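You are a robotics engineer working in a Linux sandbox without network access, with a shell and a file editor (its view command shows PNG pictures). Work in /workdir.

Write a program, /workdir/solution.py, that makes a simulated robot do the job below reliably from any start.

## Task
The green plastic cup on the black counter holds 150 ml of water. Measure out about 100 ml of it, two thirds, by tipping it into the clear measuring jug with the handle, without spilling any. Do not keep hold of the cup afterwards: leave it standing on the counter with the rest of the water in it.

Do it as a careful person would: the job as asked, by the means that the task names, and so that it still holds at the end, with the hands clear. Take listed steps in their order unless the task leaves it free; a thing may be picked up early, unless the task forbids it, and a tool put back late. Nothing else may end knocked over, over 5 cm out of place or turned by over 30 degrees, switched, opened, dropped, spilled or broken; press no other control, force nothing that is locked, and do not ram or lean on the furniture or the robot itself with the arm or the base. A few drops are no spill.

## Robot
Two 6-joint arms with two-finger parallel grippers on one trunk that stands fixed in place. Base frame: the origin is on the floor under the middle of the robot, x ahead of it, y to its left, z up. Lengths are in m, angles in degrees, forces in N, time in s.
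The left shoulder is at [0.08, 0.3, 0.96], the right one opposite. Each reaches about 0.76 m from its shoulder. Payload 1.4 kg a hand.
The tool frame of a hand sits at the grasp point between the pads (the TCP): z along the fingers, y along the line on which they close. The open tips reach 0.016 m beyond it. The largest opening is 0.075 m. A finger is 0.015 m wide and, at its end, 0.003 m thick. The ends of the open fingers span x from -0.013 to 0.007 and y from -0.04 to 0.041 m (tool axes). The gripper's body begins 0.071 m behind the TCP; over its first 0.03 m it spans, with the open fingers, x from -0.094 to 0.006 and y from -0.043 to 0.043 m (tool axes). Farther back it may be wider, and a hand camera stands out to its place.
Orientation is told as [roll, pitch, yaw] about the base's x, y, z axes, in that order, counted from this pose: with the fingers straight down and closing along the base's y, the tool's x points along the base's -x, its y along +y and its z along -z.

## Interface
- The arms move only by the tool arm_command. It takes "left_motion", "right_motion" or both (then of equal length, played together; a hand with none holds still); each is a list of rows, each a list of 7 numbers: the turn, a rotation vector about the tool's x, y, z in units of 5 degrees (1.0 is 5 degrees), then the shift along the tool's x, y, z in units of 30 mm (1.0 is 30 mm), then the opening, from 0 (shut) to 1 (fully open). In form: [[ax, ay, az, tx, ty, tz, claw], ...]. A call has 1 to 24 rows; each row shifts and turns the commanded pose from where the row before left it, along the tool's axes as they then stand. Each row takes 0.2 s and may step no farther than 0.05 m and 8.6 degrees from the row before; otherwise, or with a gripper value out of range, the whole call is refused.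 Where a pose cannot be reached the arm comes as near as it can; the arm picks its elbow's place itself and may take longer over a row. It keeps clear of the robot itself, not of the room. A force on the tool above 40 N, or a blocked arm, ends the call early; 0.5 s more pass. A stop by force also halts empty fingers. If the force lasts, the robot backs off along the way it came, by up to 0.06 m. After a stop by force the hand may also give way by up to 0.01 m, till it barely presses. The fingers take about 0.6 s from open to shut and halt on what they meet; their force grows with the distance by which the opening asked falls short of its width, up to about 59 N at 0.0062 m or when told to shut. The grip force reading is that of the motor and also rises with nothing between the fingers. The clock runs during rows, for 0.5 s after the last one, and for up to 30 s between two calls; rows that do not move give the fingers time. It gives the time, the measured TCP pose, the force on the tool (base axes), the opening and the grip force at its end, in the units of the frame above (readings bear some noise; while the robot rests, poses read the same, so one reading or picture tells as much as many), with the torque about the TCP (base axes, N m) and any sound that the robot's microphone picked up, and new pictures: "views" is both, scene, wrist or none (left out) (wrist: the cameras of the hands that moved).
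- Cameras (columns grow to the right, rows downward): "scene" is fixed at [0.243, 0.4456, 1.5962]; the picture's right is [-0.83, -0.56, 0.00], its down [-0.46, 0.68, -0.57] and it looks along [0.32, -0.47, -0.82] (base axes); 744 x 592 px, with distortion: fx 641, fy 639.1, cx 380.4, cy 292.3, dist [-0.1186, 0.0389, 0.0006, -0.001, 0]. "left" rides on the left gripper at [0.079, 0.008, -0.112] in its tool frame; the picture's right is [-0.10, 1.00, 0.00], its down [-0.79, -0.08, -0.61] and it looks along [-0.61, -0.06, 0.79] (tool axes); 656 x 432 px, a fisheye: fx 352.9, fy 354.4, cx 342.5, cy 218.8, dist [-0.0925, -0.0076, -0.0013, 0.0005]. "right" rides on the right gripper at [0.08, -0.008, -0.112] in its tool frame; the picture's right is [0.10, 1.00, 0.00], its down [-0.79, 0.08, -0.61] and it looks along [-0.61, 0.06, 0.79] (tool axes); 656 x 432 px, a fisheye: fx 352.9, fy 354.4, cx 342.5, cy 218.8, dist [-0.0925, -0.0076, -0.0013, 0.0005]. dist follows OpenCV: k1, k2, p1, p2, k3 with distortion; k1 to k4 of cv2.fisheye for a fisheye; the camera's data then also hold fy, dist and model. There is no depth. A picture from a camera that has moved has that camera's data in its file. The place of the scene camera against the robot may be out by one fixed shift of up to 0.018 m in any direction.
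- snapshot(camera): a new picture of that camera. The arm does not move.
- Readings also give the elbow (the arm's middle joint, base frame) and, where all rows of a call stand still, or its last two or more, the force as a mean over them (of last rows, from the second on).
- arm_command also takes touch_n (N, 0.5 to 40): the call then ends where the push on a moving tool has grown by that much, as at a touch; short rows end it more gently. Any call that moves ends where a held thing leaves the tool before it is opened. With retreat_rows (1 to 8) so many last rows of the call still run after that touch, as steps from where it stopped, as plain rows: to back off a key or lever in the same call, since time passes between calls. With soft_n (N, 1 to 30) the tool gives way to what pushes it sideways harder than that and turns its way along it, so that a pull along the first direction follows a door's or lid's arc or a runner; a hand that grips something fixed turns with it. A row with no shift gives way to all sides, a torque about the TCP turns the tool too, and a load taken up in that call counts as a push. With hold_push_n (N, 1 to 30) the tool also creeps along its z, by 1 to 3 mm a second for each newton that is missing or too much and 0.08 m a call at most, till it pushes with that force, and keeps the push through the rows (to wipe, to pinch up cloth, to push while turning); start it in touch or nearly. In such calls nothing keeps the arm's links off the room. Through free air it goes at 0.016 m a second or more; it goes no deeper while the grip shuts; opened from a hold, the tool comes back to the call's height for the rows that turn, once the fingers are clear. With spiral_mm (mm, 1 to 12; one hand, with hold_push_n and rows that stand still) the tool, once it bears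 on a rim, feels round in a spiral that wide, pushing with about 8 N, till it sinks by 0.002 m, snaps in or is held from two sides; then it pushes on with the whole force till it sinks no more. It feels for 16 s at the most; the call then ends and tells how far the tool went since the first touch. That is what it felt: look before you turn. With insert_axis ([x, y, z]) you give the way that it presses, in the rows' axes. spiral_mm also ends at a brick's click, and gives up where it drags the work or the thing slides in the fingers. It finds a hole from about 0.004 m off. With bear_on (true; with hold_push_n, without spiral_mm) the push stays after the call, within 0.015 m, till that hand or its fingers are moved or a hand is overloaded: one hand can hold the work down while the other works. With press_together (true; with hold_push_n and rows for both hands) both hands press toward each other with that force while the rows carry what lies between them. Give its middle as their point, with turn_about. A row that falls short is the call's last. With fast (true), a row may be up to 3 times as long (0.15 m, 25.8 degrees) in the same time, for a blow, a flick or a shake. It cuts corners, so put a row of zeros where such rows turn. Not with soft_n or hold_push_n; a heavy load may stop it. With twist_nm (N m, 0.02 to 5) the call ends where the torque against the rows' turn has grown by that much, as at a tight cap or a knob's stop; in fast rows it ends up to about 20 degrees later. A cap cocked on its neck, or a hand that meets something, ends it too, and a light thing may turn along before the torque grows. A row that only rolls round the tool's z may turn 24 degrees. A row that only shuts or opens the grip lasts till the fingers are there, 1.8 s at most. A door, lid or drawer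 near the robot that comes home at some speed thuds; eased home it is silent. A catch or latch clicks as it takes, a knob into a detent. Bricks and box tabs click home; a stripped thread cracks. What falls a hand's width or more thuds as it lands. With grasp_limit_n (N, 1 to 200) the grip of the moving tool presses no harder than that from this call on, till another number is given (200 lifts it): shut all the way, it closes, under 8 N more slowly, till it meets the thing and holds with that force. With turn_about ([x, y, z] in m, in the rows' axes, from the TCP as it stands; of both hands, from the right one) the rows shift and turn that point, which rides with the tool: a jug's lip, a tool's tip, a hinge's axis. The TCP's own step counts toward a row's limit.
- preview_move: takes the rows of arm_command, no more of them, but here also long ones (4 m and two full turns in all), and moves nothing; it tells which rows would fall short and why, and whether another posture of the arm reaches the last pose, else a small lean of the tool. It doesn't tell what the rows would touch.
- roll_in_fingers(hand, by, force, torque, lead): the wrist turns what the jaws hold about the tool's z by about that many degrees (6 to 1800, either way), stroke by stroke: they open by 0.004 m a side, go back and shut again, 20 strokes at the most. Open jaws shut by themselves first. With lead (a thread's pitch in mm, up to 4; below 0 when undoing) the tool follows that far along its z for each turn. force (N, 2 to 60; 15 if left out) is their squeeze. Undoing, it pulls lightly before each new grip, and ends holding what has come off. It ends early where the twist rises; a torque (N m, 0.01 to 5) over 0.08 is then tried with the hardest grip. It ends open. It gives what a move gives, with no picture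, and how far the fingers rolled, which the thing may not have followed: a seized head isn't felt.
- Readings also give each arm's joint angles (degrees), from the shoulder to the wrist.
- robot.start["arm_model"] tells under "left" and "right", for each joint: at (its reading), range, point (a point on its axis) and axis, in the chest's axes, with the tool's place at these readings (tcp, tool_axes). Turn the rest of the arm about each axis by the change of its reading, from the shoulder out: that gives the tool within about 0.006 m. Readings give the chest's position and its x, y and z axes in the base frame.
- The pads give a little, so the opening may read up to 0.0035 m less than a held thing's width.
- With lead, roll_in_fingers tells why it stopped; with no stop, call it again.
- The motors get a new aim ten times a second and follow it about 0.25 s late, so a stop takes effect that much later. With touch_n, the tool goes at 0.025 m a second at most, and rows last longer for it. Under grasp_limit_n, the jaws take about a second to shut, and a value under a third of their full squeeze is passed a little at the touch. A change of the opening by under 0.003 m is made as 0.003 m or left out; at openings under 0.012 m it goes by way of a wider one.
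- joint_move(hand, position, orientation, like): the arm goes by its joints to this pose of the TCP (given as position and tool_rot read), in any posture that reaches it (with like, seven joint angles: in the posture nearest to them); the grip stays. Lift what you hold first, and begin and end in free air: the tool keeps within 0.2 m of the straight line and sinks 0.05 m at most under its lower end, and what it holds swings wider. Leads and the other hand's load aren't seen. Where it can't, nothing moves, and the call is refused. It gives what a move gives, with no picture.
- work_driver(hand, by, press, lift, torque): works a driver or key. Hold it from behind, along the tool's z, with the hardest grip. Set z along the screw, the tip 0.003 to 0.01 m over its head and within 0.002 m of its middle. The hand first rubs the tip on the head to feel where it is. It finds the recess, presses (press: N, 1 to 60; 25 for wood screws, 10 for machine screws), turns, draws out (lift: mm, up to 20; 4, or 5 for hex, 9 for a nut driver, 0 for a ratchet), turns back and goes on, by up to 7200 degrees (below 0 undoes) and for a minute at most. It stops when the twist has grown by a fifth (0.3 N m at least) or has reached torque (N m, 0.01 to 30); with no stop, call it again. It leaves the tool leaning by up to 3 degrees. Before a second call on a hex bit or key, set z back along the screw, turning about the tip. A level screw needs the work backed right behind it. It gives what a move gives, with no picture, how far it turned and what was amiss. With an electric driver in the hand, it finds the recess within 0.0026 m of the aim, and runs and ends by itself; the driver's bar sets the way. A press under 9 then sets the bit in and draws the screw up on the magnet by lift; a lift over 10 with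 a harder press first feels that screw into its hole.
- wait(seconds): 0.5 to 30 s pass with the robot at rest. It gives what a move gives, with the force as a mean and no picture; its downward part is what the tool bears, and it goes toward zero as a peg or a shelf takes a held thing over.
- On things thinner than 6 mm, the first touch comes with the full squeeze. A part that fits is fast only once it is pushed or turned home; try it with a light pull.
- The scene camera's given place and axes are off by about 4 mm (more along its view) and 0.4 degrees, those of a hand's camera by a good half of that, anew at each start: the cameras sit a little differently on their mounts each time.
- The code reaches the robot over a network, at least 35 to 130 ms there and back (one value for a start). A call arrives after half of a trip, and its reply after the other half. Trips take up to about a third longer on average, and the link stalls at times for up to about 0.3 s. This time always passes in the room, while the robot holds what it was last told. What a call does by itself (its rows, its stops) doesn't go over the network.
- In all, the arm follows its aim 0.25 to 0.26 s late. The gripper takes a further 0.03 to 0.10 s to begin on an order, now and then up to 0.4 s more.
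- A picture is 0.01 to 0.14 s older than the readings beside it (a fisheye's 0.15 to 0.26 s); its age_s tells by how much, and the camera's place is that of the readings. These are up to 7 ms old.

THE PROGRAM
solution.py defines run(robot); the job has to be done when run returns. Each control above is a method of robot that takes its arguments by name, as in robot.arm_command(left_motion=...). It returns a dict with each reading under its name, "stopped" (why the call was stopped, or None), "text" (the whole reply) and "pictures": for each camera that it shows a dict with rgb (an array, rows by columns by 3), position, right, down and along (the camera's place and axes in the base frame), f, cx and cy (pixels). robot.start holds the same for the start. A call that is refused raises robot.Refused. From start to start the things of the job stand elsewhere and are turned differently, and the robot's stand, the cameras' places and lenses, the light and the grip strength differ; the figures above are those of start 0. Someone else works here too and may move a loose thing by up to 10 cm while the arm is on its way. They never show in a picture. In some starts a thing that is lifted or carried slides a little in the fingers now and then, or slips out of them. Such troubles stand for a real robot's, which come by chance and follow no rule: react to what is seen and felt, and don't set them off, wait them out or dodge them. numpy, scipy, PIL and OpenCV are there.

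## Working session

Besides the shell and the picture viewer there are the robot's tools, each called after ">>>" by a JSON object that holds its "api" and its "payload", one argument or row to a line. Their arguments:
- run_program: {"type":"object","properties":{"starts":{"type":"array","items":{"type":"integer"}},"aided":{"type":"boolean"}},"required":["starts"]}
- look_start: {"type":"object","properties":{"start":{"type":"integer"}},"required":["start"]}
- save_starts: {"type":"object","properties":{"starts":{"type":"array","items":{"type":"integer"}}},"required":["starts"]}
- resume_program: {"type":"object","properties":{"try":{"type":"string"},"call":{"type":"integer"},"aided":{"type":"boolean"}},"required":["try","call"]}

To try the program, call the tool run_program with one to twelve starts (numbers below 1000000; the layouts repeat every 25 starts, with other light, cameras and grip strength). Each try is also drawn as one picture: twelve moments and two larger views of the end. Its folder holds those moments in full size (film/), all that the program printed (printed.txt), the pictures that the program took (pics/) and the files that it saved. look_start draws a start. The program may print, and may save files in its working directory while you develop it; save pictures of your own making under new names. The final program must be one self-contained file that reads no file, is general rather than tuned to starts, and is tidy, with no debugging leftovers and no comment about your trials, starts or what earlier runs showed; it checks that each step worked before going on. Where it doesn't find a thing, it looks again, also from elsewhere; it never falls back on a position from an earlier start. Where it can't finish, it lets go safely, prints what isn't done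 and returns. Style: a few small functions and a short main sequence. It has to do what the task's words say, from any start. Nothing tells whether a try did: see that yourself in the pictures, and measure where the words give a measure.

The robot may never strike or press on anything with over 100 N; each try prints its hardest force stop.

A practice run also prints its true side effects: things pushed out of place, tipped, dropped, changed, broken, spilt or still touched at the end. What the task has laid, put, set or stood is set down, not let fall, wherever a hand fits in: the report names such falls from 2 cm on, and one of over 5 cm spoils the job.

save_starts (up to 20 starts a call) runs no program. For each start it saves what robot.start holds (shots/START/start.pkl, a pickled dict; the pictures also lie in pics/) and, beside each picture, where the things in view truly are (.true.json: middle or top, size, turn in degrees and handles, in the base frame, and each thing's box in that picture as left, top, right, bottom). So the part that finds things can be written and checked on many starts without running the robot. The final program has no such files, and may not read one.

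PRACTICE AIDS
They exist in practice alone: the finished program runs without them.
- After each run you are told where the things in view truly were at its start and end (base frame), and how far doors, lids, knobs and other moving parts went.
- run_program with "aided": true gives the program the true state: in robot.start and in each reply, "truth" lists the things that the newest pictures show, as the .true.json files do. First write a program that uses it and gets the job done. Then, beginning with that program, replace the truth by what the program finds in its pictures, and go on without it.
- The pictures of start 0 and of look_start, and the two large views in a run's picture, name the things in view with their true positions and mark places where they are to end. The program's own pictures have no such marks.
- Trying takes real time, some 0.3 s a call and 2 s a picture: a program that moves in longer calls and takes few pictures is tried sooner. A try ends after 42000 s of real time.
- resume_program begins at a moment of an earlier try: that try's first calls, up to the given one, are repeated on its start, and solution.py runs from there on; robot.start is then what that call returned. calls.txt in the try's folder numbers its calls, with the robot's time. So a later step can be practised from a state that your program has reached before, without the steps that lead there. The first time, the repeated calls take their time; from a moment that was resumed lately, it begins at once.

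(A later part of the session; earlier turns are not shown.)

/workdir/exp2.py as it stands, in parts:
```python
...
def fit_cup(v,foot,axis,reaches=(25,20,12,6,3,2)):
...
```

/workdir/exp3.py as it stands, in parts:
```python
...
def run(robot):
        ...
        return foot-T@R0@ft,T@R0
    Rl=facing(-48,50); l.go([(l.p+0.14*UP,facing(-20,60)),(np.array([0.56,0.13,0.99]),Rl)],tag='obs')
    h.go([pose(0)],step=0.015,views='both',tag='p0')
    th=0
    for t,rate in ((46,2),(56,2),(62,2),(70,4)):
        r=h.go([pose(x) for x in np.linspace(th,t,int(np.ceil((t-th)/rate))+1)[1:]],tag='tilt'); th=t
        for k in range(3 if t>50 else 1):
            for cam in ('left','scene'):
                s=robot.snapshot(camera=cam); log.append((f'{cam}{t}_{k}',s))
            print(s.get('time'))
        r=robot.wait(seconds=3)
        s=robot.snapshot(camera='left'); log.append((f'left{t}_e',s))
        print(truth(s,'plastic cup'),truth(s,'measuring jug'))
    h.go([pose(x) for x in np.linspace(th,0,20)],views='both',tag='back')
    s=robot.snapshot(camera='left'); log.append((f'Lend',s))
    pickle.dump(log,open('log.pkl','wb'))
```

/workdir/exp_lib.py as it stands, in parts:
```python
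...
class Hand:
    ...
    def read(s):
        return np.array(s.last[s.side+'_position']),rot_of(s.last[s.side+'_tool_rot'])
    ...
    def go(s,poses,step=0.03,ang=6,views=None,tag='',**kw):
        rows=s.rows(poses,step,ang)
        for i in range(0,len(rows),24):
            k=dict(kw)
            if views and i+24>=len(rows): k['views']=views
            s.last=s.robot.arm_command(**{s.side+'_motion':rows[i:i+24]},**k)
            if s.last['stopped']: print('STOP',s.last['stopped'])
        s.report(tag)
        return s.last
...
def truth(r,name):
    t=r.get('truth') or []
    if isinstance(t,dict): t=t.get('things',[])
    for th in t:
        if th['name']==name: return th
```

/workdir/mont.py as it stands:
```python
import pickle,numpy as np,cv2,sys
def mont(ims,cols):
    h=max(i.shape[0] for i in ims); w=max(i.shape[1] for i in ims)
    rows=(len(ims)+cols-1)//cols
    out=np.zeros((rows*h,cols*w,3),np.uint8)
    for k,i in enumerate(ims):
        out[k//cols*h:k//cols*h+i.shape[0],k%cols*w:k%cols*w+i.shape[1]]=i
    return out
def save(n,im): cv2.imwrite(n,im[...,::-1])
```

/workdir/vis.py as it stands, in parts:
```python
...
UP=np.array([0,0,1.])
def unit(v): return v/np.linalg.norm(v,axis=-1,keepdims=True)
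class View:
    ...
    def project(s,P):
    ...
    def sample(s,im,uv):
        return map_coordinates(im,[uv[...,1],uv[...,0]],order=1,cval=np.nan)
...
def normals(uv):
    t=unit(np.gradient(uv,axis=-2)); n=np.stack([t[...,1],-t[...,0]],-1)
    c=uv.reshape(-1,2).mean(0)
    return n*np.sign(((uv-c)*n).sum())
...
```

```bash
cd /workdir; R=$(ls -d runs/*start27 | tail -1); tail -24 $R/printed.txt | sed "s/'size': \[[^]]*\], //g; s/'name': //g; s/'handles.*//" | cut -c1-230; python3 -c "
from mont import *
L=pickle.load(open('$R/log.pkl','rb')); d=dict(L)
def z(im,x0,y0,x1,y1,s,g=1.8): return np.clip(cv2.resize(im[y0:y1,x0:x1],None,fx=s,fy=s,interpolation=cv2.INTER_CUBIC)*float(g),0,255).astype(np.uint8)
ks=('56_0','56_2','62_0','62_2','70_0')
ims=[z(d[f'left{k}']['pictures']['left']['rgb'],200,20,420,350,1.7) for k in ks]
ims+=[z(d[f'scene{k}']['pictures']['scene']['rgb'],260,230,420,470,2.33) for k in ks]
save('v/a.png',mont(ims,5))
"
```

```text
lift right t 13.4 p [ 0.6013 -0.2313  0.8934] err mm [-11.1  -1.4 -25.2] rot err [-0.4  4.3  0.2] q [7.4, 30.5, 0.0, 101.0, -5.4, 90.2, -1.0] w 0.0667 16.9 F [-1.4, -0.6, -4.0]
{'plastic cup', 'centre': [0.606, -0.232, 0.903], 'yaw': -26.0, 'tilt': 4, 'foot_top_z': [0.849, 0.956]}
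in hand [ 0.03623984 -0.00169794  0.0291331 ] [-0.82986957  0.05281624 -0.55545202] 0.15625 read [ 0.60531778 -0.22973796  0.89682901] [0.03025592 0.07304273 0.99686977]
obs left t 17.0 p [0.5605 0.1324 0.9926] err mm [0.5 2.4 2.6] rot err [ 0.  -0.8  0.9] q [14.3, 34.3, 0.0, 62.7, 47.1, 69.8, -26.5] w 0.075 0.0 F [-8.6, 1.9, -3.4]
p0 right t 18.9 p [ 0.5983 -0.1483  0.9499] err mm [ -7.9  -5.  -10.4] rot err [-0.7  2.5 -1.1] q [10.0, 32.0, 0.0, 84.0, 13.8, 67.0, -13.1] w 0.0667 16.5 F [-0.6, 0.0, -1.8]
tilt right t 24.2 p [ 0.5937 -0.0977  0.9436] err mm [ -6.4  -2.5 -10.8] rot err [-0.2  2.3  0.2] q [28.6, 43.1, 0.0, 63.7, 33.8, 109.3, -33.7] w 0.0667 17.2 F [-0.4, -0.7, -2.0]
None
{'plastic cup', 'centre': [0.6, -0.091, 0.943], 'yaw': 2.0, 'tilt': 43, 'foot_top_z': [0.881, 1.005]} {'measuring jug', 'centre': [0.599, -0.01, 0.816], 'yaw': 71.0, 'tilt': 0, 'foot_top_z': [0.744, 0.889], 
tilt right t 29.6 p [ 0.5932 -0.0971  0.9476] err mm [ -6.9  -1.4 -10.1] rot err [ 0.1  2.1 -0.1] q [31.1, 46.1, 0.0, 59.6, 36.8, 117.8, -37.9] w 0.0667 16.8 F [4.9, 2.1, -0.6]
None
None
None
{'plastic cup', 'centre': [0.6, -0.09, 0.944], 'yaw': 2.0, 'tilt': 53, 'foot_top_z': [0.885, 1.003]} {'measuring jug', 'centre': [0.599, -0.01, 0.816], 'yaw': 71.0, 'tilt': 0, 'foot_top_z': [0.744, 0.889], 
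tilt right t 35.0 p [ 0.595  -0.0959  0.951 ] err mm [-5.  -0.9 -8.7] rot err [0.3 1.9 0.2] q [32.3, 48.2, 0.0, 57.0, 38.0, 122.6, -41.0] w 0.0667 16.7 F [1.8, 0.4, 0.7]
None
None
None
{'plastic cup', 'centre': [0.602, -0.09, 0.946], 'yaw': 3.0, 'tilt': 58, 'foot_top_z': [0.888, 1.004]} {'measuring jug', 'centre': [0.599, -0.01, 0.816], 'yaw': 71.0, 'tilt': 0, 'foot_top_z': [0.744, 0.889], 
tilt right t 40.3 p [ 0.5959 -0.0944  0.9537] err mm [-3.9 -1.4 -8.4] rot err [0.1 1.6 0.2] q [34.1, 51.0, 0.0, 54.2, 39.0, 129.5, -44.9] w 0.0667 17.0 F [-11.9, -9.5, -3.4]
None
None
None
{'plastic cup', 'centre': [0.603, -0.088, 0.948], 'yaw': 3.0, 'tilt': 66, 'foot_top_z': [0.893, 1.002]} {'measuring jug', 'centre': [0.599, -0.01, 0.816], 'yaw': 71.0, 'tilt': 0, 'foot_top_z': [0.744, 0.889], 
back right t 49.4 p [ 0.6012 -0.1452  0.9432] err mm [ -5.   -1.9 -17.1] rot err [-1.3  2.8 -0.3] q [10.3, 33.6, 0.0, 82.5, 14.4, 67.0, -13.9] w 0.0667 16.3 F [2.9, 1.2, -1.3]
```

View /workdir/v/a.png

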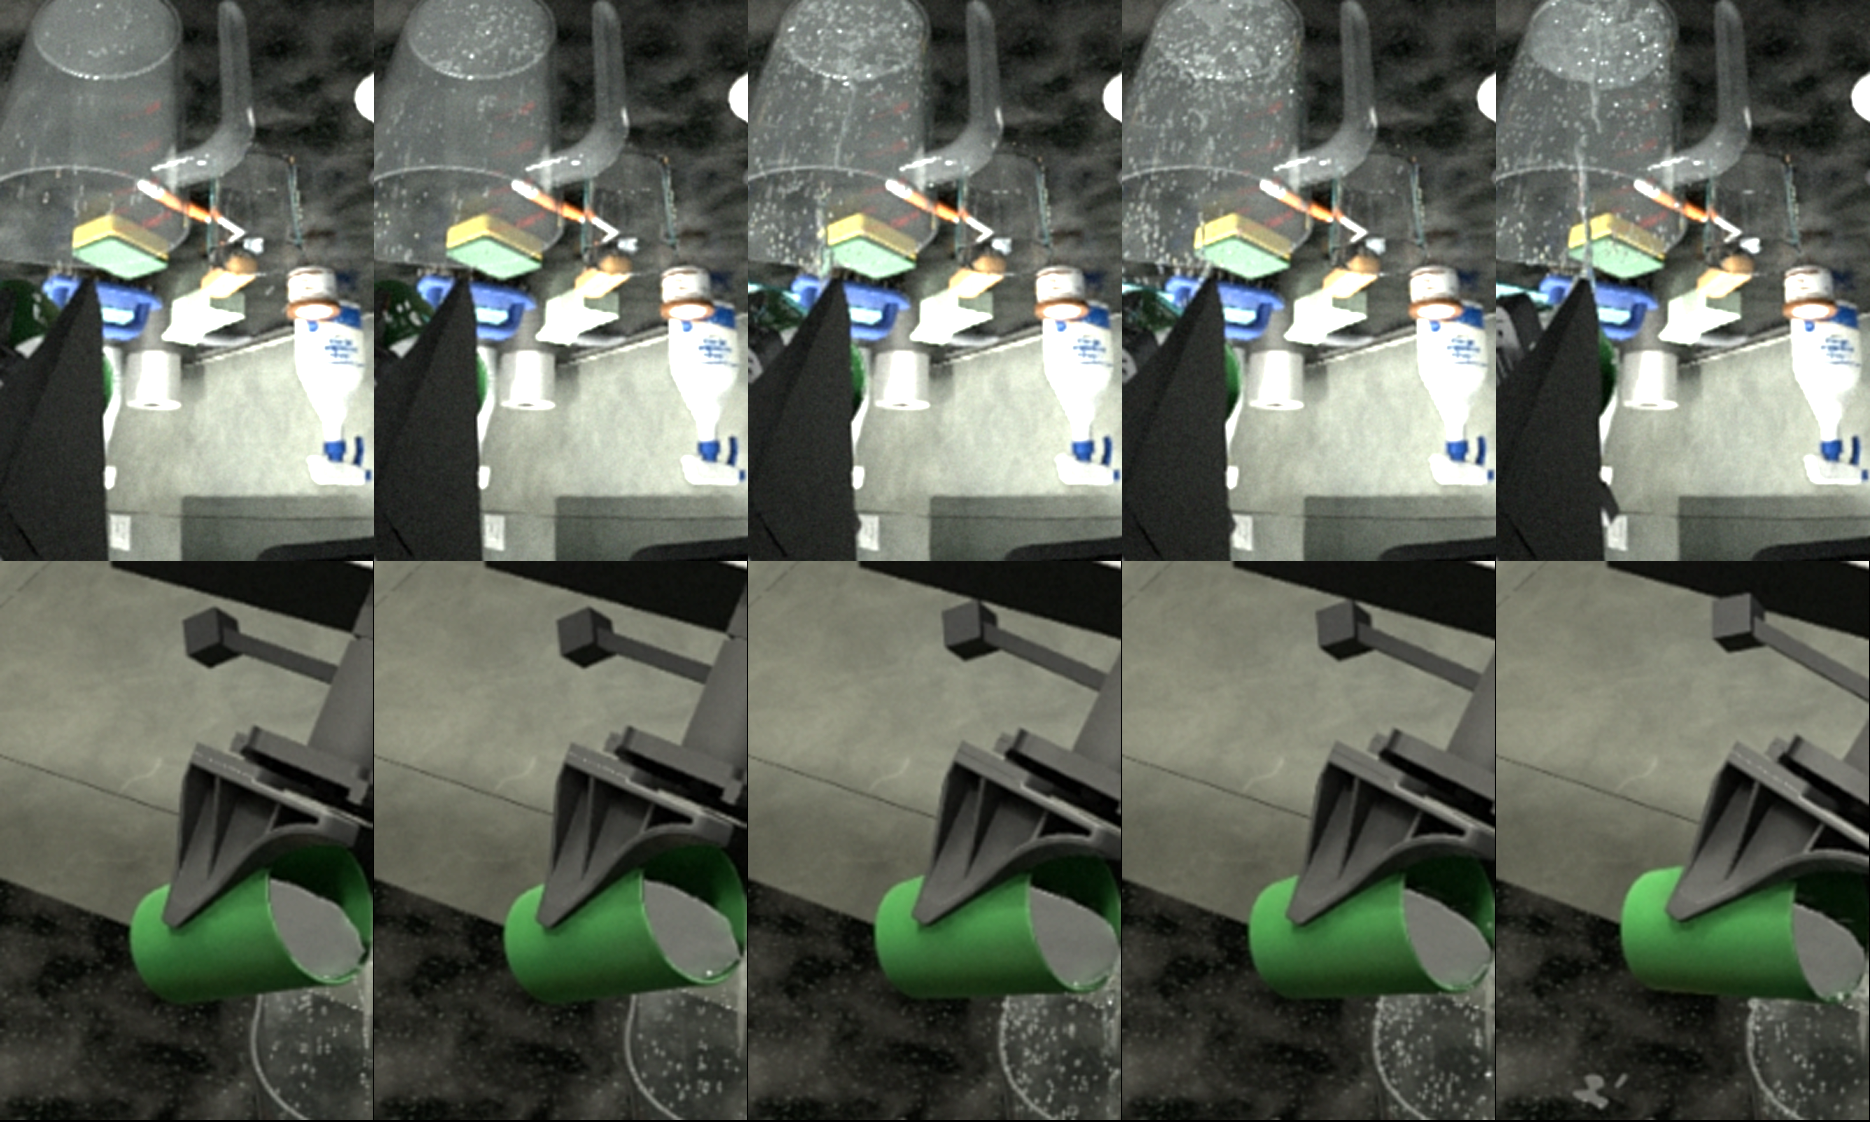

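```bash
cd /workdir && R=runs/005_start27; cat $R/calls.txt | tr '\n' ';' | sed 's/arm_command/A/g;s/snapshot/S/g'; ls -la --time-style=full-iso $R/pics/*.png | awk '{print $7,$9}' | sed 's/\..* .*\// /' | tr '\n' ';'; python3 -c "
from mont import *
L=pickle.load(open('$R/log.pkl','rb')); d=dict(L)
def z(im,x0,y0,x1,y1,s,g=2.2): return np.clip(cv2.resize(im[y0:y1,x0:x1],None,fx=s,fy=s,interpolation=cv2.INTER_CUBIC)*float(g),0,255).astype(np.uint8)
ks=('56_0','56_2','62_1','70_0','70_1','70_2')
ims=[z(d[f'left{k}']['pictures']['left']['rgb'],110,90,310,250,3) for k in ks]
save('v/a.png',np.vstack([mont(ims,3),mont([z(d['back']['pictures']['right']['rgb'],56,0,656,432,1,1.5),z(d['back']['pictures']['scene']['rgb'],200,270,500,486,2,1.5),z(d['scene70_2']['pictures']['scene']['rgb'],280,310,480,454,3,1.5)],3)]))
"
```

```text
1 3.4 s A;2 5.2 s A;3 6.0 s A;4 7.7 s A;5 8.5 s A;6 10.8 s A;7 13.4 s A;8 17.0 s A;9 18.9 s A;10 24.2 s A;11 24.2 s S;12 24.3 s S;13 27.9 s wait;14 28.0 s S;15 29.6 s A;16 29.6 s S;17 29.7 s S;18 29.8 s S;19 29.9 s S;20 30.0 s S;21 30.1 s S;22 33.7 s wait;23 33.8 s S;24 35.0 s A;25 35.1 s S;26 35.1 s S;27 35.2 s S;28 35.3 s S;29 35.4 s S;30 35.5 s S;31 39.1 s wait;32 39.2 s S;33 40.3 s A;34 40.4 s S;35 40.4 s S;36 40.5 s S;37 40.7 s S;38 40.8 s S;39 40.9 s S;40 44.5 s wait;41 44.6 s S;42 49.4 s A;43 49.5 s S;00:00:00 000_left.png;00:00:00 000_right.png;00:00:00 000_scene.png;00:00:00 001_right.png;00:00:00 004_right.png;00:00:00 006_right.png;00:00:00 007_right.png;00:00:00 007_scene.png;00:00:00 008_right.png;00:00:00 008_scene.png;00:00:00 010_right.png;00:00:00 010_scene.png;00:00:00 013_left.png;00:00:00 014_scene.png;00:00:00 016_left.png;00:00:00 019_left.png;00:00:00 020_scene.png;00:00:00 021_left.png;00:00:00 022_scene.png;00:00:00 023_left.png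;00:00:00 024_scene.png;00:00:00 026_left.png;00:00:00 028_left.png;00:00:00 029_scene.png;00:00:00 030_left.png;00:00:00 031_scene.png;00:00:00 032_left.png;00:00:00 033_scene.png;00:00:00 035_left.png;00:00:00 037_left.png;00:00:00 038_scene.png;00:00:00 039_left.png;00:00:00 040_scene.png;00:00:00 041_left.png;00:00:00 042_scene.png;00:00:00 044_left.png;00:00:00 045_right.png;00:00:00 045_scene.png;00:00:00 046_left.png;
```

View /workdir/v/a.png

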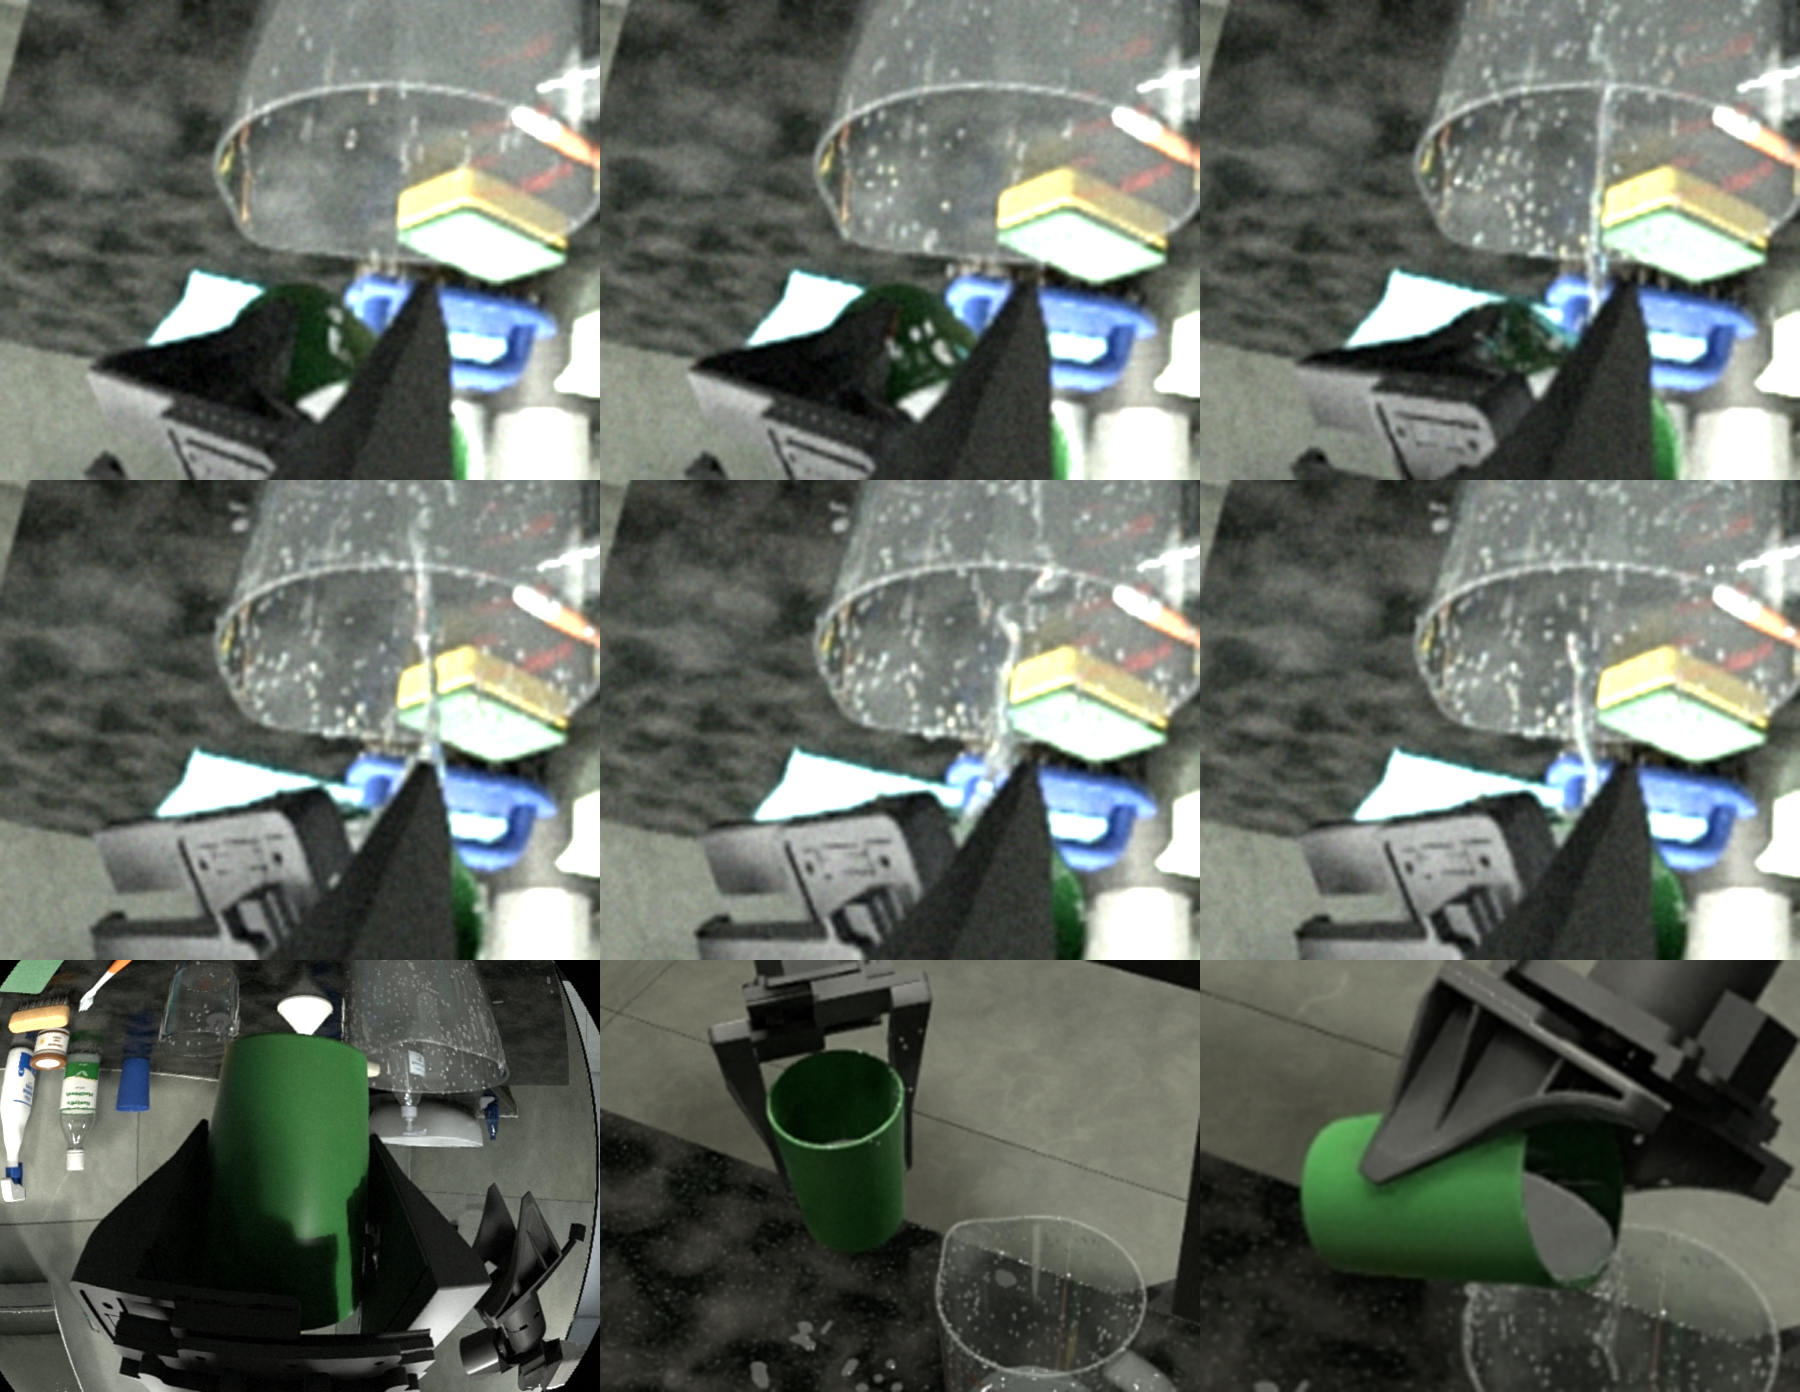

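```bash
cd /workdir && cat > t4.py <<'E'
from vis import *; from mont import *
from exp_lib import turn
src=open('exp2.py').read(); exec(src[:src.index('def run')])
R0,R1,H=0.027,0.035,0.097
def vol(level,tilt=0):
    z=(np.arange(400)+.5)/400*H; r=R0+(R1-R0)*z/H
    if tilt==0: return (np.pi*r*r*(z<level)).sum()*H/400*1e6
    x=np.clip((R1-(H-z)/np.tan(np.radians(tilt)))/r,-1,1)
    return (r*r*(np.arccos(x)-x*np.sqrt(1-x*x))).sum()*H/400*1e6
print([(t,round(vol(0,t))) for t in range(44,84,2)])
ims=[]
for i in range(40):
    s=pickle.load(open(f'shots/{i}/start.pkl','rb')); v=View(s['pictures']['scene'])
    T={t['name']:t for t in json.load(open(f'shots/{i}/pics/000_scene.true.json'))['things']}
    if 'plastic cup' not in T: print(i,'hidden'); continue
    c=np.array(T['plastic cup']['centre'])-0.05*UP
    foot,axis,q=fit_cup(v,c,UP,(14,10,6,3,2))
    a=unit((foot-v.eye)*[1,1,0]); b=np.cross(UP,a)
    ang=np.radians(np.linspace(-30,30,15)); zs=np.arange(0.03,0.085,0.00025)
    P=foot+zs[:,None,None]*UP+(R0+(R1-R0)*(zs-.003)/H)[:,None,None]*(np.cos(ang)[:,None]*a+np.sin(ang)[:,None]*b)
    prof=v.sample(v.green/(v.grey+5),v.project(P)).mean(1); g=gaussian_filter1d(prof,4,order=1); g[zs<0.045]=0; z=zs[np.argmax(g)]
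    col=v.sample(v.rgb[...,0],v.project(foot+0.04*UP-0.03*a)[None]),
    uv=v.project(foot+0.04*UP-0.03*a).astype(int); col=v.rgb[uv[1]-3:uv[1]+4,uv[0]-3:uv[0]+4].mean((0,1))
    sp=None
    if 'sponge' in T:
        uv=v.project(np.array(T['sponge']['centre'])+0.015*UP+foot-c).astype(int); sp=v.rgb[uv[1]-3:uv[1]+4,uv[0]-3:uv[0]+4].mean((0,1)).round()
    print(i,((foot-c)*1000).round(),np.degrees(axis[:2]).round(1),round(q,2),'level',round(z*1000,1),round(vol(z-.003)),col.round(),sp)
E
python3 t4.py 2>&1 | grep -v Warn
```

```text
  uv=v.project(np.array(T['sponge']['centre'])+0.015*UP+foot-c).astype(int); sp=v.rgb[uv[1]-3:uv[1]+4,uv[0]-3:uv[0]+4].mean((0,1)).round()
  ret = um.true_divide(
[(44, 179), (46, 171), (48, 163), (50, 155), (52, 146), (54, 137), (56, 127), (58, 116), (60, 104), (62, 93), (64, 82), (66, 71), (68, 60), (70, 50), (72, 41), (74, 32), (76, 24), (78, 17), (80, 10), (82, 5)]
0 [10. 12.  6.] [-0.7  0. ] 1.0 level 59.3 152 [25. 54. 26.] None
1 [-9. -6. 20.] [-3.1 -2.1] 0.83 level 54.3 136 [49. 75. 55.] None
2 [ 8.  1. 11.] [ 0.5 -0.9] 0.98 level 59.0 151 [11. 31. 13.] [nan nan nan]
3 [10. -6. 11.] [ 1.  -0.2] 0.98 level 59.0 151 [12. 33. 14.] [nan nan nan]
4 [ 2.  6. -2.] [ 0.8 -0.2] 0.71 level 61.8 160 [41. 75. 34.] [56. 85. 52.]
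5 [-9.  3. 10.] [0.7 2.2] 0.98 level 58.5 150 [17. 41. 19.] [ 70. 112.  82.]
6 [10. -8.  9.] [-0.4 -0.5] 0.97 level 60.3 155 [20. 43. 18.] [51. 77. 50.]
7 [-4. -1.  2.] [-0.4  0.2] 0.94 level 60.0 155 [24. 55. 27.] [61. 94. 66.]
8 [-4.  4. 20.] [-0.  -1.3] 1.0 level 56.8 145 [18. 42. 19.] [ 59. 107.  68.]
9 [10.  4. 14.] [-0.3 -1.1] 1.0 level 58.0 148 [15. 37. 17.] [nan nan nan]
10 [  6. -10.  23.] [-0.2 -1.4] 0.72 level 58.0 148 [25. 36. 26.] [nan nan nan]
11 [15.  2. 16.] [1.4 3.6] 1.0 level 58.0 148 [16. 36. 16.] [ 85. 123.  87.]
12 [  3. -12.  23.] [ 0.2 -1.3] 0.98 level 57.5 147 [35. 48. 35.] None
13 [ 5. 13. 11.] [ 0.5 -1.4] 1.0 level 57.5 147 [27. 43. 29.] [ 67. 115.  72.]
14 [ 1. -7.  3.] [0.1 1.1] 0.99 level 59.8 154 [17. 42. 21.] [ 88. 134.  99.]
15 [ 7. 13. 16.] [-0.8  1.2] 1.0 level 59.0 151 [21. 48. 23.] [54. 86. 59.]
16 [-15.   3.  11.] [1.4 1.8] 0.97 level 58.0 148 [12. 30. 12.] [ 66. 108.  71.]
17 [ 2. -2. -0.] [ 0.4 -0.7] 0.98 level 59.3 152 [ 9. 28. 10.] [nan nan nan]
18 [ 8. -6. 13.] [1.  1.7] 0.98 level 58.5 150 [10. 27. 10.] [ 73. 113.  79.]
19 [-3.  2.  7.] [0.3 1.6] 0.97 level 58.0 148 [17. 42. 21.] [ 73. 116.  80.]
20 [3. 5. 9.] [-0.  2.] 0.98 level 58.8 151 [12. 35. 17.] [ 78. 120.  91.]
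21 [-1.  2. 13.] [-1.1  0.7] 0.99 level 59.3 152 [25. 53. 24.] None
22 [-9. 16. 16.] [-0.4 -1.3] 0.97 level 58.5 150 [39. 78. 40.] [49. 86. 54.]
23 [-13.   8.  15.] [-0.8 -1.6] 1.0 level 57.8 148 [44. 90. 48.] [ 59. 105.  69.]
24 [ 8.  4. 18.] [0.7 0.3] 0.96 level 58.8 151 [24. 43. 22.] [nan nan nan]
25 [  1. -11.   6.] [0.4 2.1] 1.0 level 58.5 150 [16. 41. 20.] None
26 [5. 2. 7.] [ 0.6 -0.9] 0.99 level 58.8 151 [22. 46. 21.] None
27 [-1. 10. 12.] [1.6 1.4] 0.97 level 58.3 149 [ 9. 24.  8.] [55. 93. 59.]
28 [-5.  1. 12.] [0.2 2.5] 0.99 level 58.0 148 [21. 46. 23.] [ 78. 120.  86.]
29 [ 6. -8. 12.] [-0.4 -0.4] 0.9 level 59.5 153 [43. 87. 43.] [56. 93. 61.]
30 [-0. -3. 18.] [1.4 1.8] 1.0 level 58.8 151 [17. 40. 19.] [ 74. 116.  82.]
31 [-8. -2.  8.] [ 0.6 -0.7] 1.0 level 58.0 148 [15. 34. 15.] [ 60. 104.  68.]
32 [ 7. -4. 13.] [1.1 1.9] 0.97 level 58.0 148 [ 9. 25. 10.] [55. 94. 63.]
33 [-2.  7. 16.] [ 0.4 -1.8] 1.0 level 58.0 148 [16. 37. 17.] [ 69. 117.  76.]
34 [ 6. -0.  8.] [0.1 2. ] 0.98 level 58.3 149 [21. 47. 23.] [ 84. 124.  91.]
35 [ 5.  3. 15.] [1.1 1.2] 1.0 level 59.3 152 [10. 32. 16.] [ 84.  97. 101.]
36 [-4. -2. 15.] [-0.4  0.9] 0.96 level 60.0 155 [26. 57. 29.] [59. 97. 68.]
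37 [10.  8. 14.] [0.8 1.2] 0.99 level 59.3 152 [10. 29. 12.] None
38 [7. 8. 9.] [0.1 1.6] 0.98 level 58.5 150 [23. 48. 23.] [ 91. 138.  97.]
39 [ 6. 12.  6.] [-1.  1.] 1.0 level 59.0 151 [22. 44. 19.] [ 67. 100.  63.]
```

```bash
cd /workdir && python3 -c "
from mont import *
d=dict(pickle.load(open('runs/004_start2/log.pkl','rb'))); e=dict(pickle.load(open('runs/005_start27/log.pkl','rb')))
def z(im,x0,y0,x1,y1,s,g=2.2): return np.clip(cv2.resize(im[y0:y1,x0:x1],None,fx=s,fy=s,interpolation=cv2.INTER_CUBIC)*float(g),0,255).astype(np.uint8)
ims=[z(d[k]['pictures']['left']['rgb'],265,50,365,150,4) for k in ('L45','L66','Lend')]+[z(d['back']['pictures']['scene']['rgb'],435,355,535,455,4)]
ims+=[z(e[k]['pictures']['left']['rgb'],210,0,320,110,3.63) for k in ('left46_e','Lend')]+[z(e['back']['pictures']['scene']['rgb'],350,420,460,530,3.63),z(d['th74']['pictures']['right']['rgb'],516,200,656,340,2.85,1.6)]
save('v/a.png',mont(ims,4))
"
```

```text
(no output)
```

View /workdir/v/a.png

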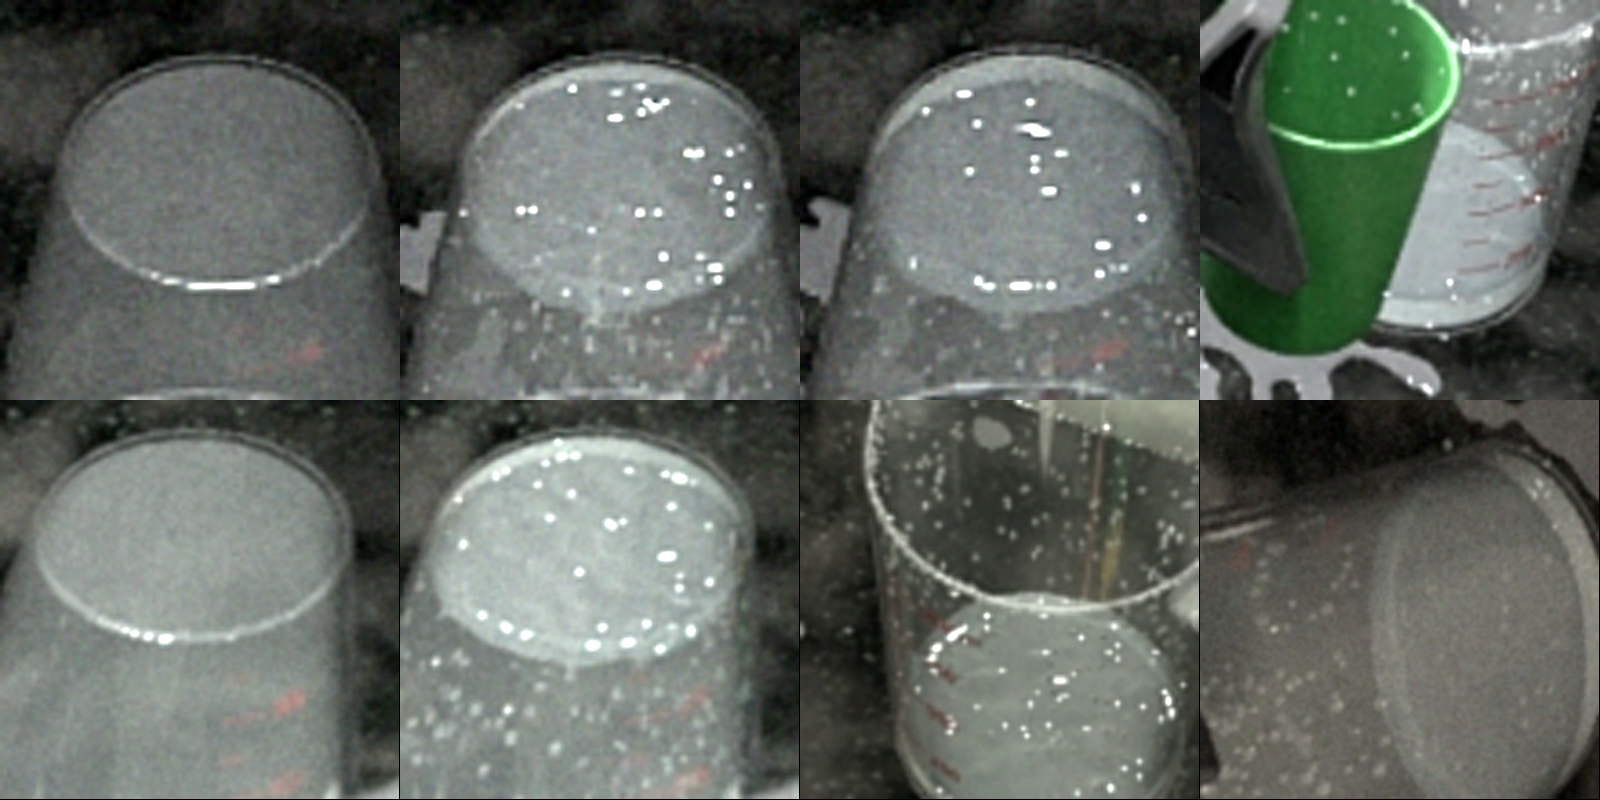

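```bash
cd /workdir && cat > t5.py <<'E'
from vis import *; from mont import *
def hd(a): a=np.radians(a); return np.stack([np.cos(a),np.sin(a),0*a],-1)
def ridge_fit(v,foot,yaw):
    im=gaussian_filter(v.grey,0.6)
    A=np.linspace(45,315,90)+yaw+180; B=np.arange(0,360,6.)
    def model(x):
        R=Rot.from_rotvec([x[3],x[4],0]).as_matrix()
        return [v.project(foot+x[:3]+(x[5]*hd(A)+0.1445*UP)@R.T), v.project(foot+x[:3]+(x[6]*hd(B)+0.003*UP)@R.T)]
    x0=np.array([0,0,0,0,0,0.059,0.046]); sg=np.array([.02,.02,.02,.06 if v.fish else .007,.06 if v.fish else .007,.003,.003]); x=x0.copy()
    def ev(uv,reach,kind):
        n=normals(uv); s=np.arange(-reach-4,reach+4.01,.5); p=np.nan_to_num(v.sample(im,uv[:,None]+s[None,:,None]*n[:,None]))
        g=-gaussian_filter1d(p,2,axis=1,order=kind)[:,8:-8]*4; s=s[8:-8]; k=g.argmax(1)
        return uv+s[k][:,None]*n,n,g.max(1)
    m=model(x); best=[]
    for part,kind in ((0,2),(1,1)):
        n=normals(m[part]); sc=[]
        for dx in range(-30,31):
            for dy in range(-30,31):
                uv=m[part]+[dx,dy]; a,b,c=[np.nan_to_num(v.sample(im,uv+t*n)) for t in (-1.5,0,1.5)]
                sc.append((np.clip(b-np.maximum(a,c) if kind==2 else a-c,-4,4 if kind==2 else 8).mean(),dx,dy))
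        best.append(max(sc))
    x=least_squares(lambda x:np.r_[((model(x)[0]-m[0]).mean(0)-best[0][1:])*5,((model(x)[1]-m[1]).mean(0)-best[1][1:])*(best[1][0]>3),(x-x0)/sg],x,x_scale=sg).x
    for reach in (4,3,2,2):
        E=[ev(uv,reach,k) for uv,k in zip(model(x),(2,1))]
        x=least_squares(lambda x:np.concatenate([((uv-e)*n).sum(1)*(g>1) for uv,(e,n,g) in zip(model(x),E)]+[(x-x0)/sg*.4]),x,loss='cauchy',f_scale=.6,x_scale=sg).x
    return x,best
rows=[];ims=[]
items=[(f's{i}',pickle.load(open(f'shots/{i}/start.pkl','rb'))['pictures']['scene'],{t['name']:t for t in json.load(open(f'shots/{i}/pics/000_scene.true.json'))['things']}['measuring jug']) for i in (1,2,3,4,8,9,10,11,12,13,17,24)]
d=dict(pickle.load(open('runs/003_start2/log.pkl','rb'))); items+=[(k,d[k]['pictures']['left'],items[1][2]) for k in ('look','look2')]
for name,p,j in items:
    v=View(p); foot=np.array(j['centre'])-0.0135*hd(j['yaw']); foot[2]=0.744
    x,b=ridge_fit(v,foot,j['yaw']); print(name,j['yaw'],(x[:3]*1000).round(),np.degrees(x[3:5]).round(1),(x[5:]*1000).round(1),np.round(b,1).tolist())
    if name in('s2','look','look2'):
        R=Rot.from_rotvec([x[3],x[4],0]).as_matrix(); row=[]
        for z in (0.1445,0.003):
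            g=np.arange(-0.085,0.105,0.0005); X,Y=np.meshgrid(g,g[20:-50]); P=X[...,None]*hd(j['yaw'])+Y[...,None]*hd(j['yaw']+90)+z*UP
            uv=v.project(foot+x[:3]+P@R.T).astype(np.float32); im=np.clip(cv2.remap(v.rgb,uv[...,0],uv[...,1],cv2.INTER_CUBIC)*2.2,0,255).astype(np.uint8)
            for r in range(40,90,10):
                for a in range(0,360,10): cv2.circle(im,(int(round(170+2*r*np.cos(np.radians(a)))),int(round(150+2*r*np.sin(np.radians(a))))),1,(255,0,0) if r==60 else (0,255,255),-1)
            ims.append(im)
save('v/a.png',mont(ims[0::2]+ims[1::2],3))
E
python3 t5.py
```

```text
s1 95.0 [-6. -4.  9.] [ 0.3 -0.5] [58.7 49.8] [[2.8, -2.0, 0.0], [6.3, -1.0, -2.0]]
s2 71.0 [ 2. 11. -2.] [ 0.  -0.7] [60.5 49.1] [[1.9, 5.0, -2.0], [7.6, 5.0, -3.0]]
s3 -16.0 [11. -9.  8.] [-0.  -0.3] [58.2 50.3] [[3.9, 3.0, 2.0], [7.2, 3.0, 1.0]]
s4 173.0 [2. 9. 0.] [ 0.  -0.3] [59.1 50.4] [[2.9, -2.0, -3.0], [6.0, -2.0, -5.0]]
s8 -150.0 [-3.  8.  6.] [-0.  -0.1] [58.6 50.3] [[1.4, 0.0, -6.0], [7.2, 0.0, -8.0]]
s9 96.0 [ 9. 15. -4.] [-0.4 -0.4] [59.9 50.3] [[3.9, 7.0, -3.0], [8.0, 7.0, -4.0]]
s10 8.0 [ 5. -8. 12.] [ 0.1 -0.2] [58.1 50.1] [[3.2, 3.0, -1.0], [7.8, 3.0, -2.0]]
s11 19.0 [  3. -15.  -2.] [-0.1 -0.6] [59.2 48.9] [[3.5, -6.0, -3.0], [7.8, -7.0, -3.0]]
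s12 130.0 [-1.  1.  5.] [ 0.  -0.3] [59.6 49.8] [[2.9, -1.0, -3.0], [7.5, 1.0, -3.0]]
s13 152.0 [ -1.  30. -10.] [ 0.1 -0.3] [60.5 50.4] [[3.1, 7.0, -7.0], [7.7, 8.0, -8.0]]
s17 99.0 [-2.  6. -8.] [-0.2 -0.4] [59.5 48.7] [[2.7, -1.0, 3.0], [7.2, 0.0, 1.0]]
s24 -49.0 [14.  2. 26.] [ 0.1 -0. ] [57.3 49.3] [[3.8, 3.0, -1.0], [5.2, 3.0, -4.0]]
look 71.0 [  3. -25.  11.] [-1.1 -2.2] [59.7 48.9] [[1.3, -20.0, 18.0], [5.8, -15.0, 19.0]]
look2 71.0 [  5.   3. -28.] [-2.6 -1.3] [63.6 40.2] [[-0.7, 3.0, -27.0], [2.7, 5.0, -7.0]]
```

View /workdir/v/a.png

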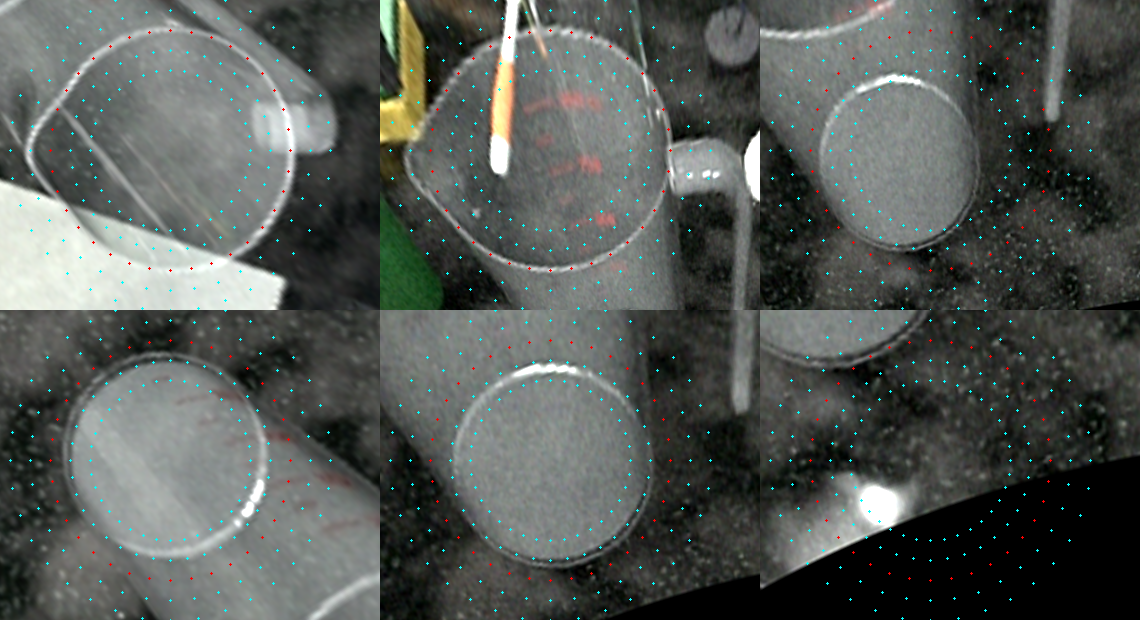

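```bash
cd /workdir && cat > t6.py <<'E'
from vis import *; from mont import *; from exp_lib import truth,rot_of
ims=[]
for R in ('004_start2','005_start27'):
    L=pickle.load(open(f'runs/{R}/log.pkl','rb'))
    for t,r in L[:7]:
        c=truth(r,'plastic cup'); print(t,r['right_position'],r['right_width'],c and (c['centre'],c['yaw'],c['tilt']))
    d=dict(L)
    def z(im,x0,y0,x1,y1,s): return (255*(cv2.resize(im[y0:y1,x0:x1],None,fx=s,fy=s,interpolation=cv2.INTER_CUBIC)/255)**0.45).astype(np.uint8)
    ims+=[z(d[k]['pictures']['right']['rgb'],190,50,490,400,1.5) for k in ('in0.06','in0.0','grip')]
    ims.append(z(d['grip']['pictures']['scene']['rgb'],*((320,360,470,535) if R<'005' else (190,290,340,465)),3))
save('v/a.png',mont(ims,4))
E
python3 t6.py
```

```text
pre [0.488, -0.2444, 0.8236] 0.0749 ([0.61, -0.227, 0.794], -16.0, 0)
in [0.5588, -0.2386, 0.7827] 0.0749 ([0.61, -0.227, 0.794], -16.0, 0)
in0.06 [0.5573, -0.2405, 0.7752] 0.0749 ([0.61, -0.227, 0.794], -16.0, 0)
in [0.6188, -0.2303, 0.7886] 0.0749 ([0.622, -0.229, 0.794], -36.0, 0)
in0.0 [0.6204, -0.229, 0.7889] 0.0749 ([0.622, -0.228, 0.794], -37.0, 0)
grip [0.6204, -0.2293, 0.7882] 0.068 ([0.623, -0.231, 0.794], -37.0, 0)
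lift [0.61, -0.2315, 0.8962] 0.0677 ([0.612, -0.233, 0.9], -37.0, 5)
pre [0.4883, -0.2438, 0.8258] 0.075 ([0.61, -0.227, 0.794], -16.0, 0)
in [0.5532, -0.2383, 0.7828] 0.075 ([0.61, -0.227, 0.794], -16.0, 0)
in0.06 [0.5519, -0.2389, 0.7798] 0.075 ([0.61, -0.227, 0.794], -16.0, 0)
in [0.6098, -0.2285, 0.7843] 0.075 ([0.615, -0.228, 0.794], -25.0, 0)
in0.0 [0.6117, -0.2286, 0.7826] 0.075 ([0.616, -0.228, 0.794], -26.0, 0)
grip [0.6117, -0.229, 0.782] 0.0667 ([0.616, -0.231, 0.794], -26.0, 0)
lift [0.6013, -0.2313, 0.8934] 0.0667 ([0.606, -0.232, 0.903], -26.0, 4)
```

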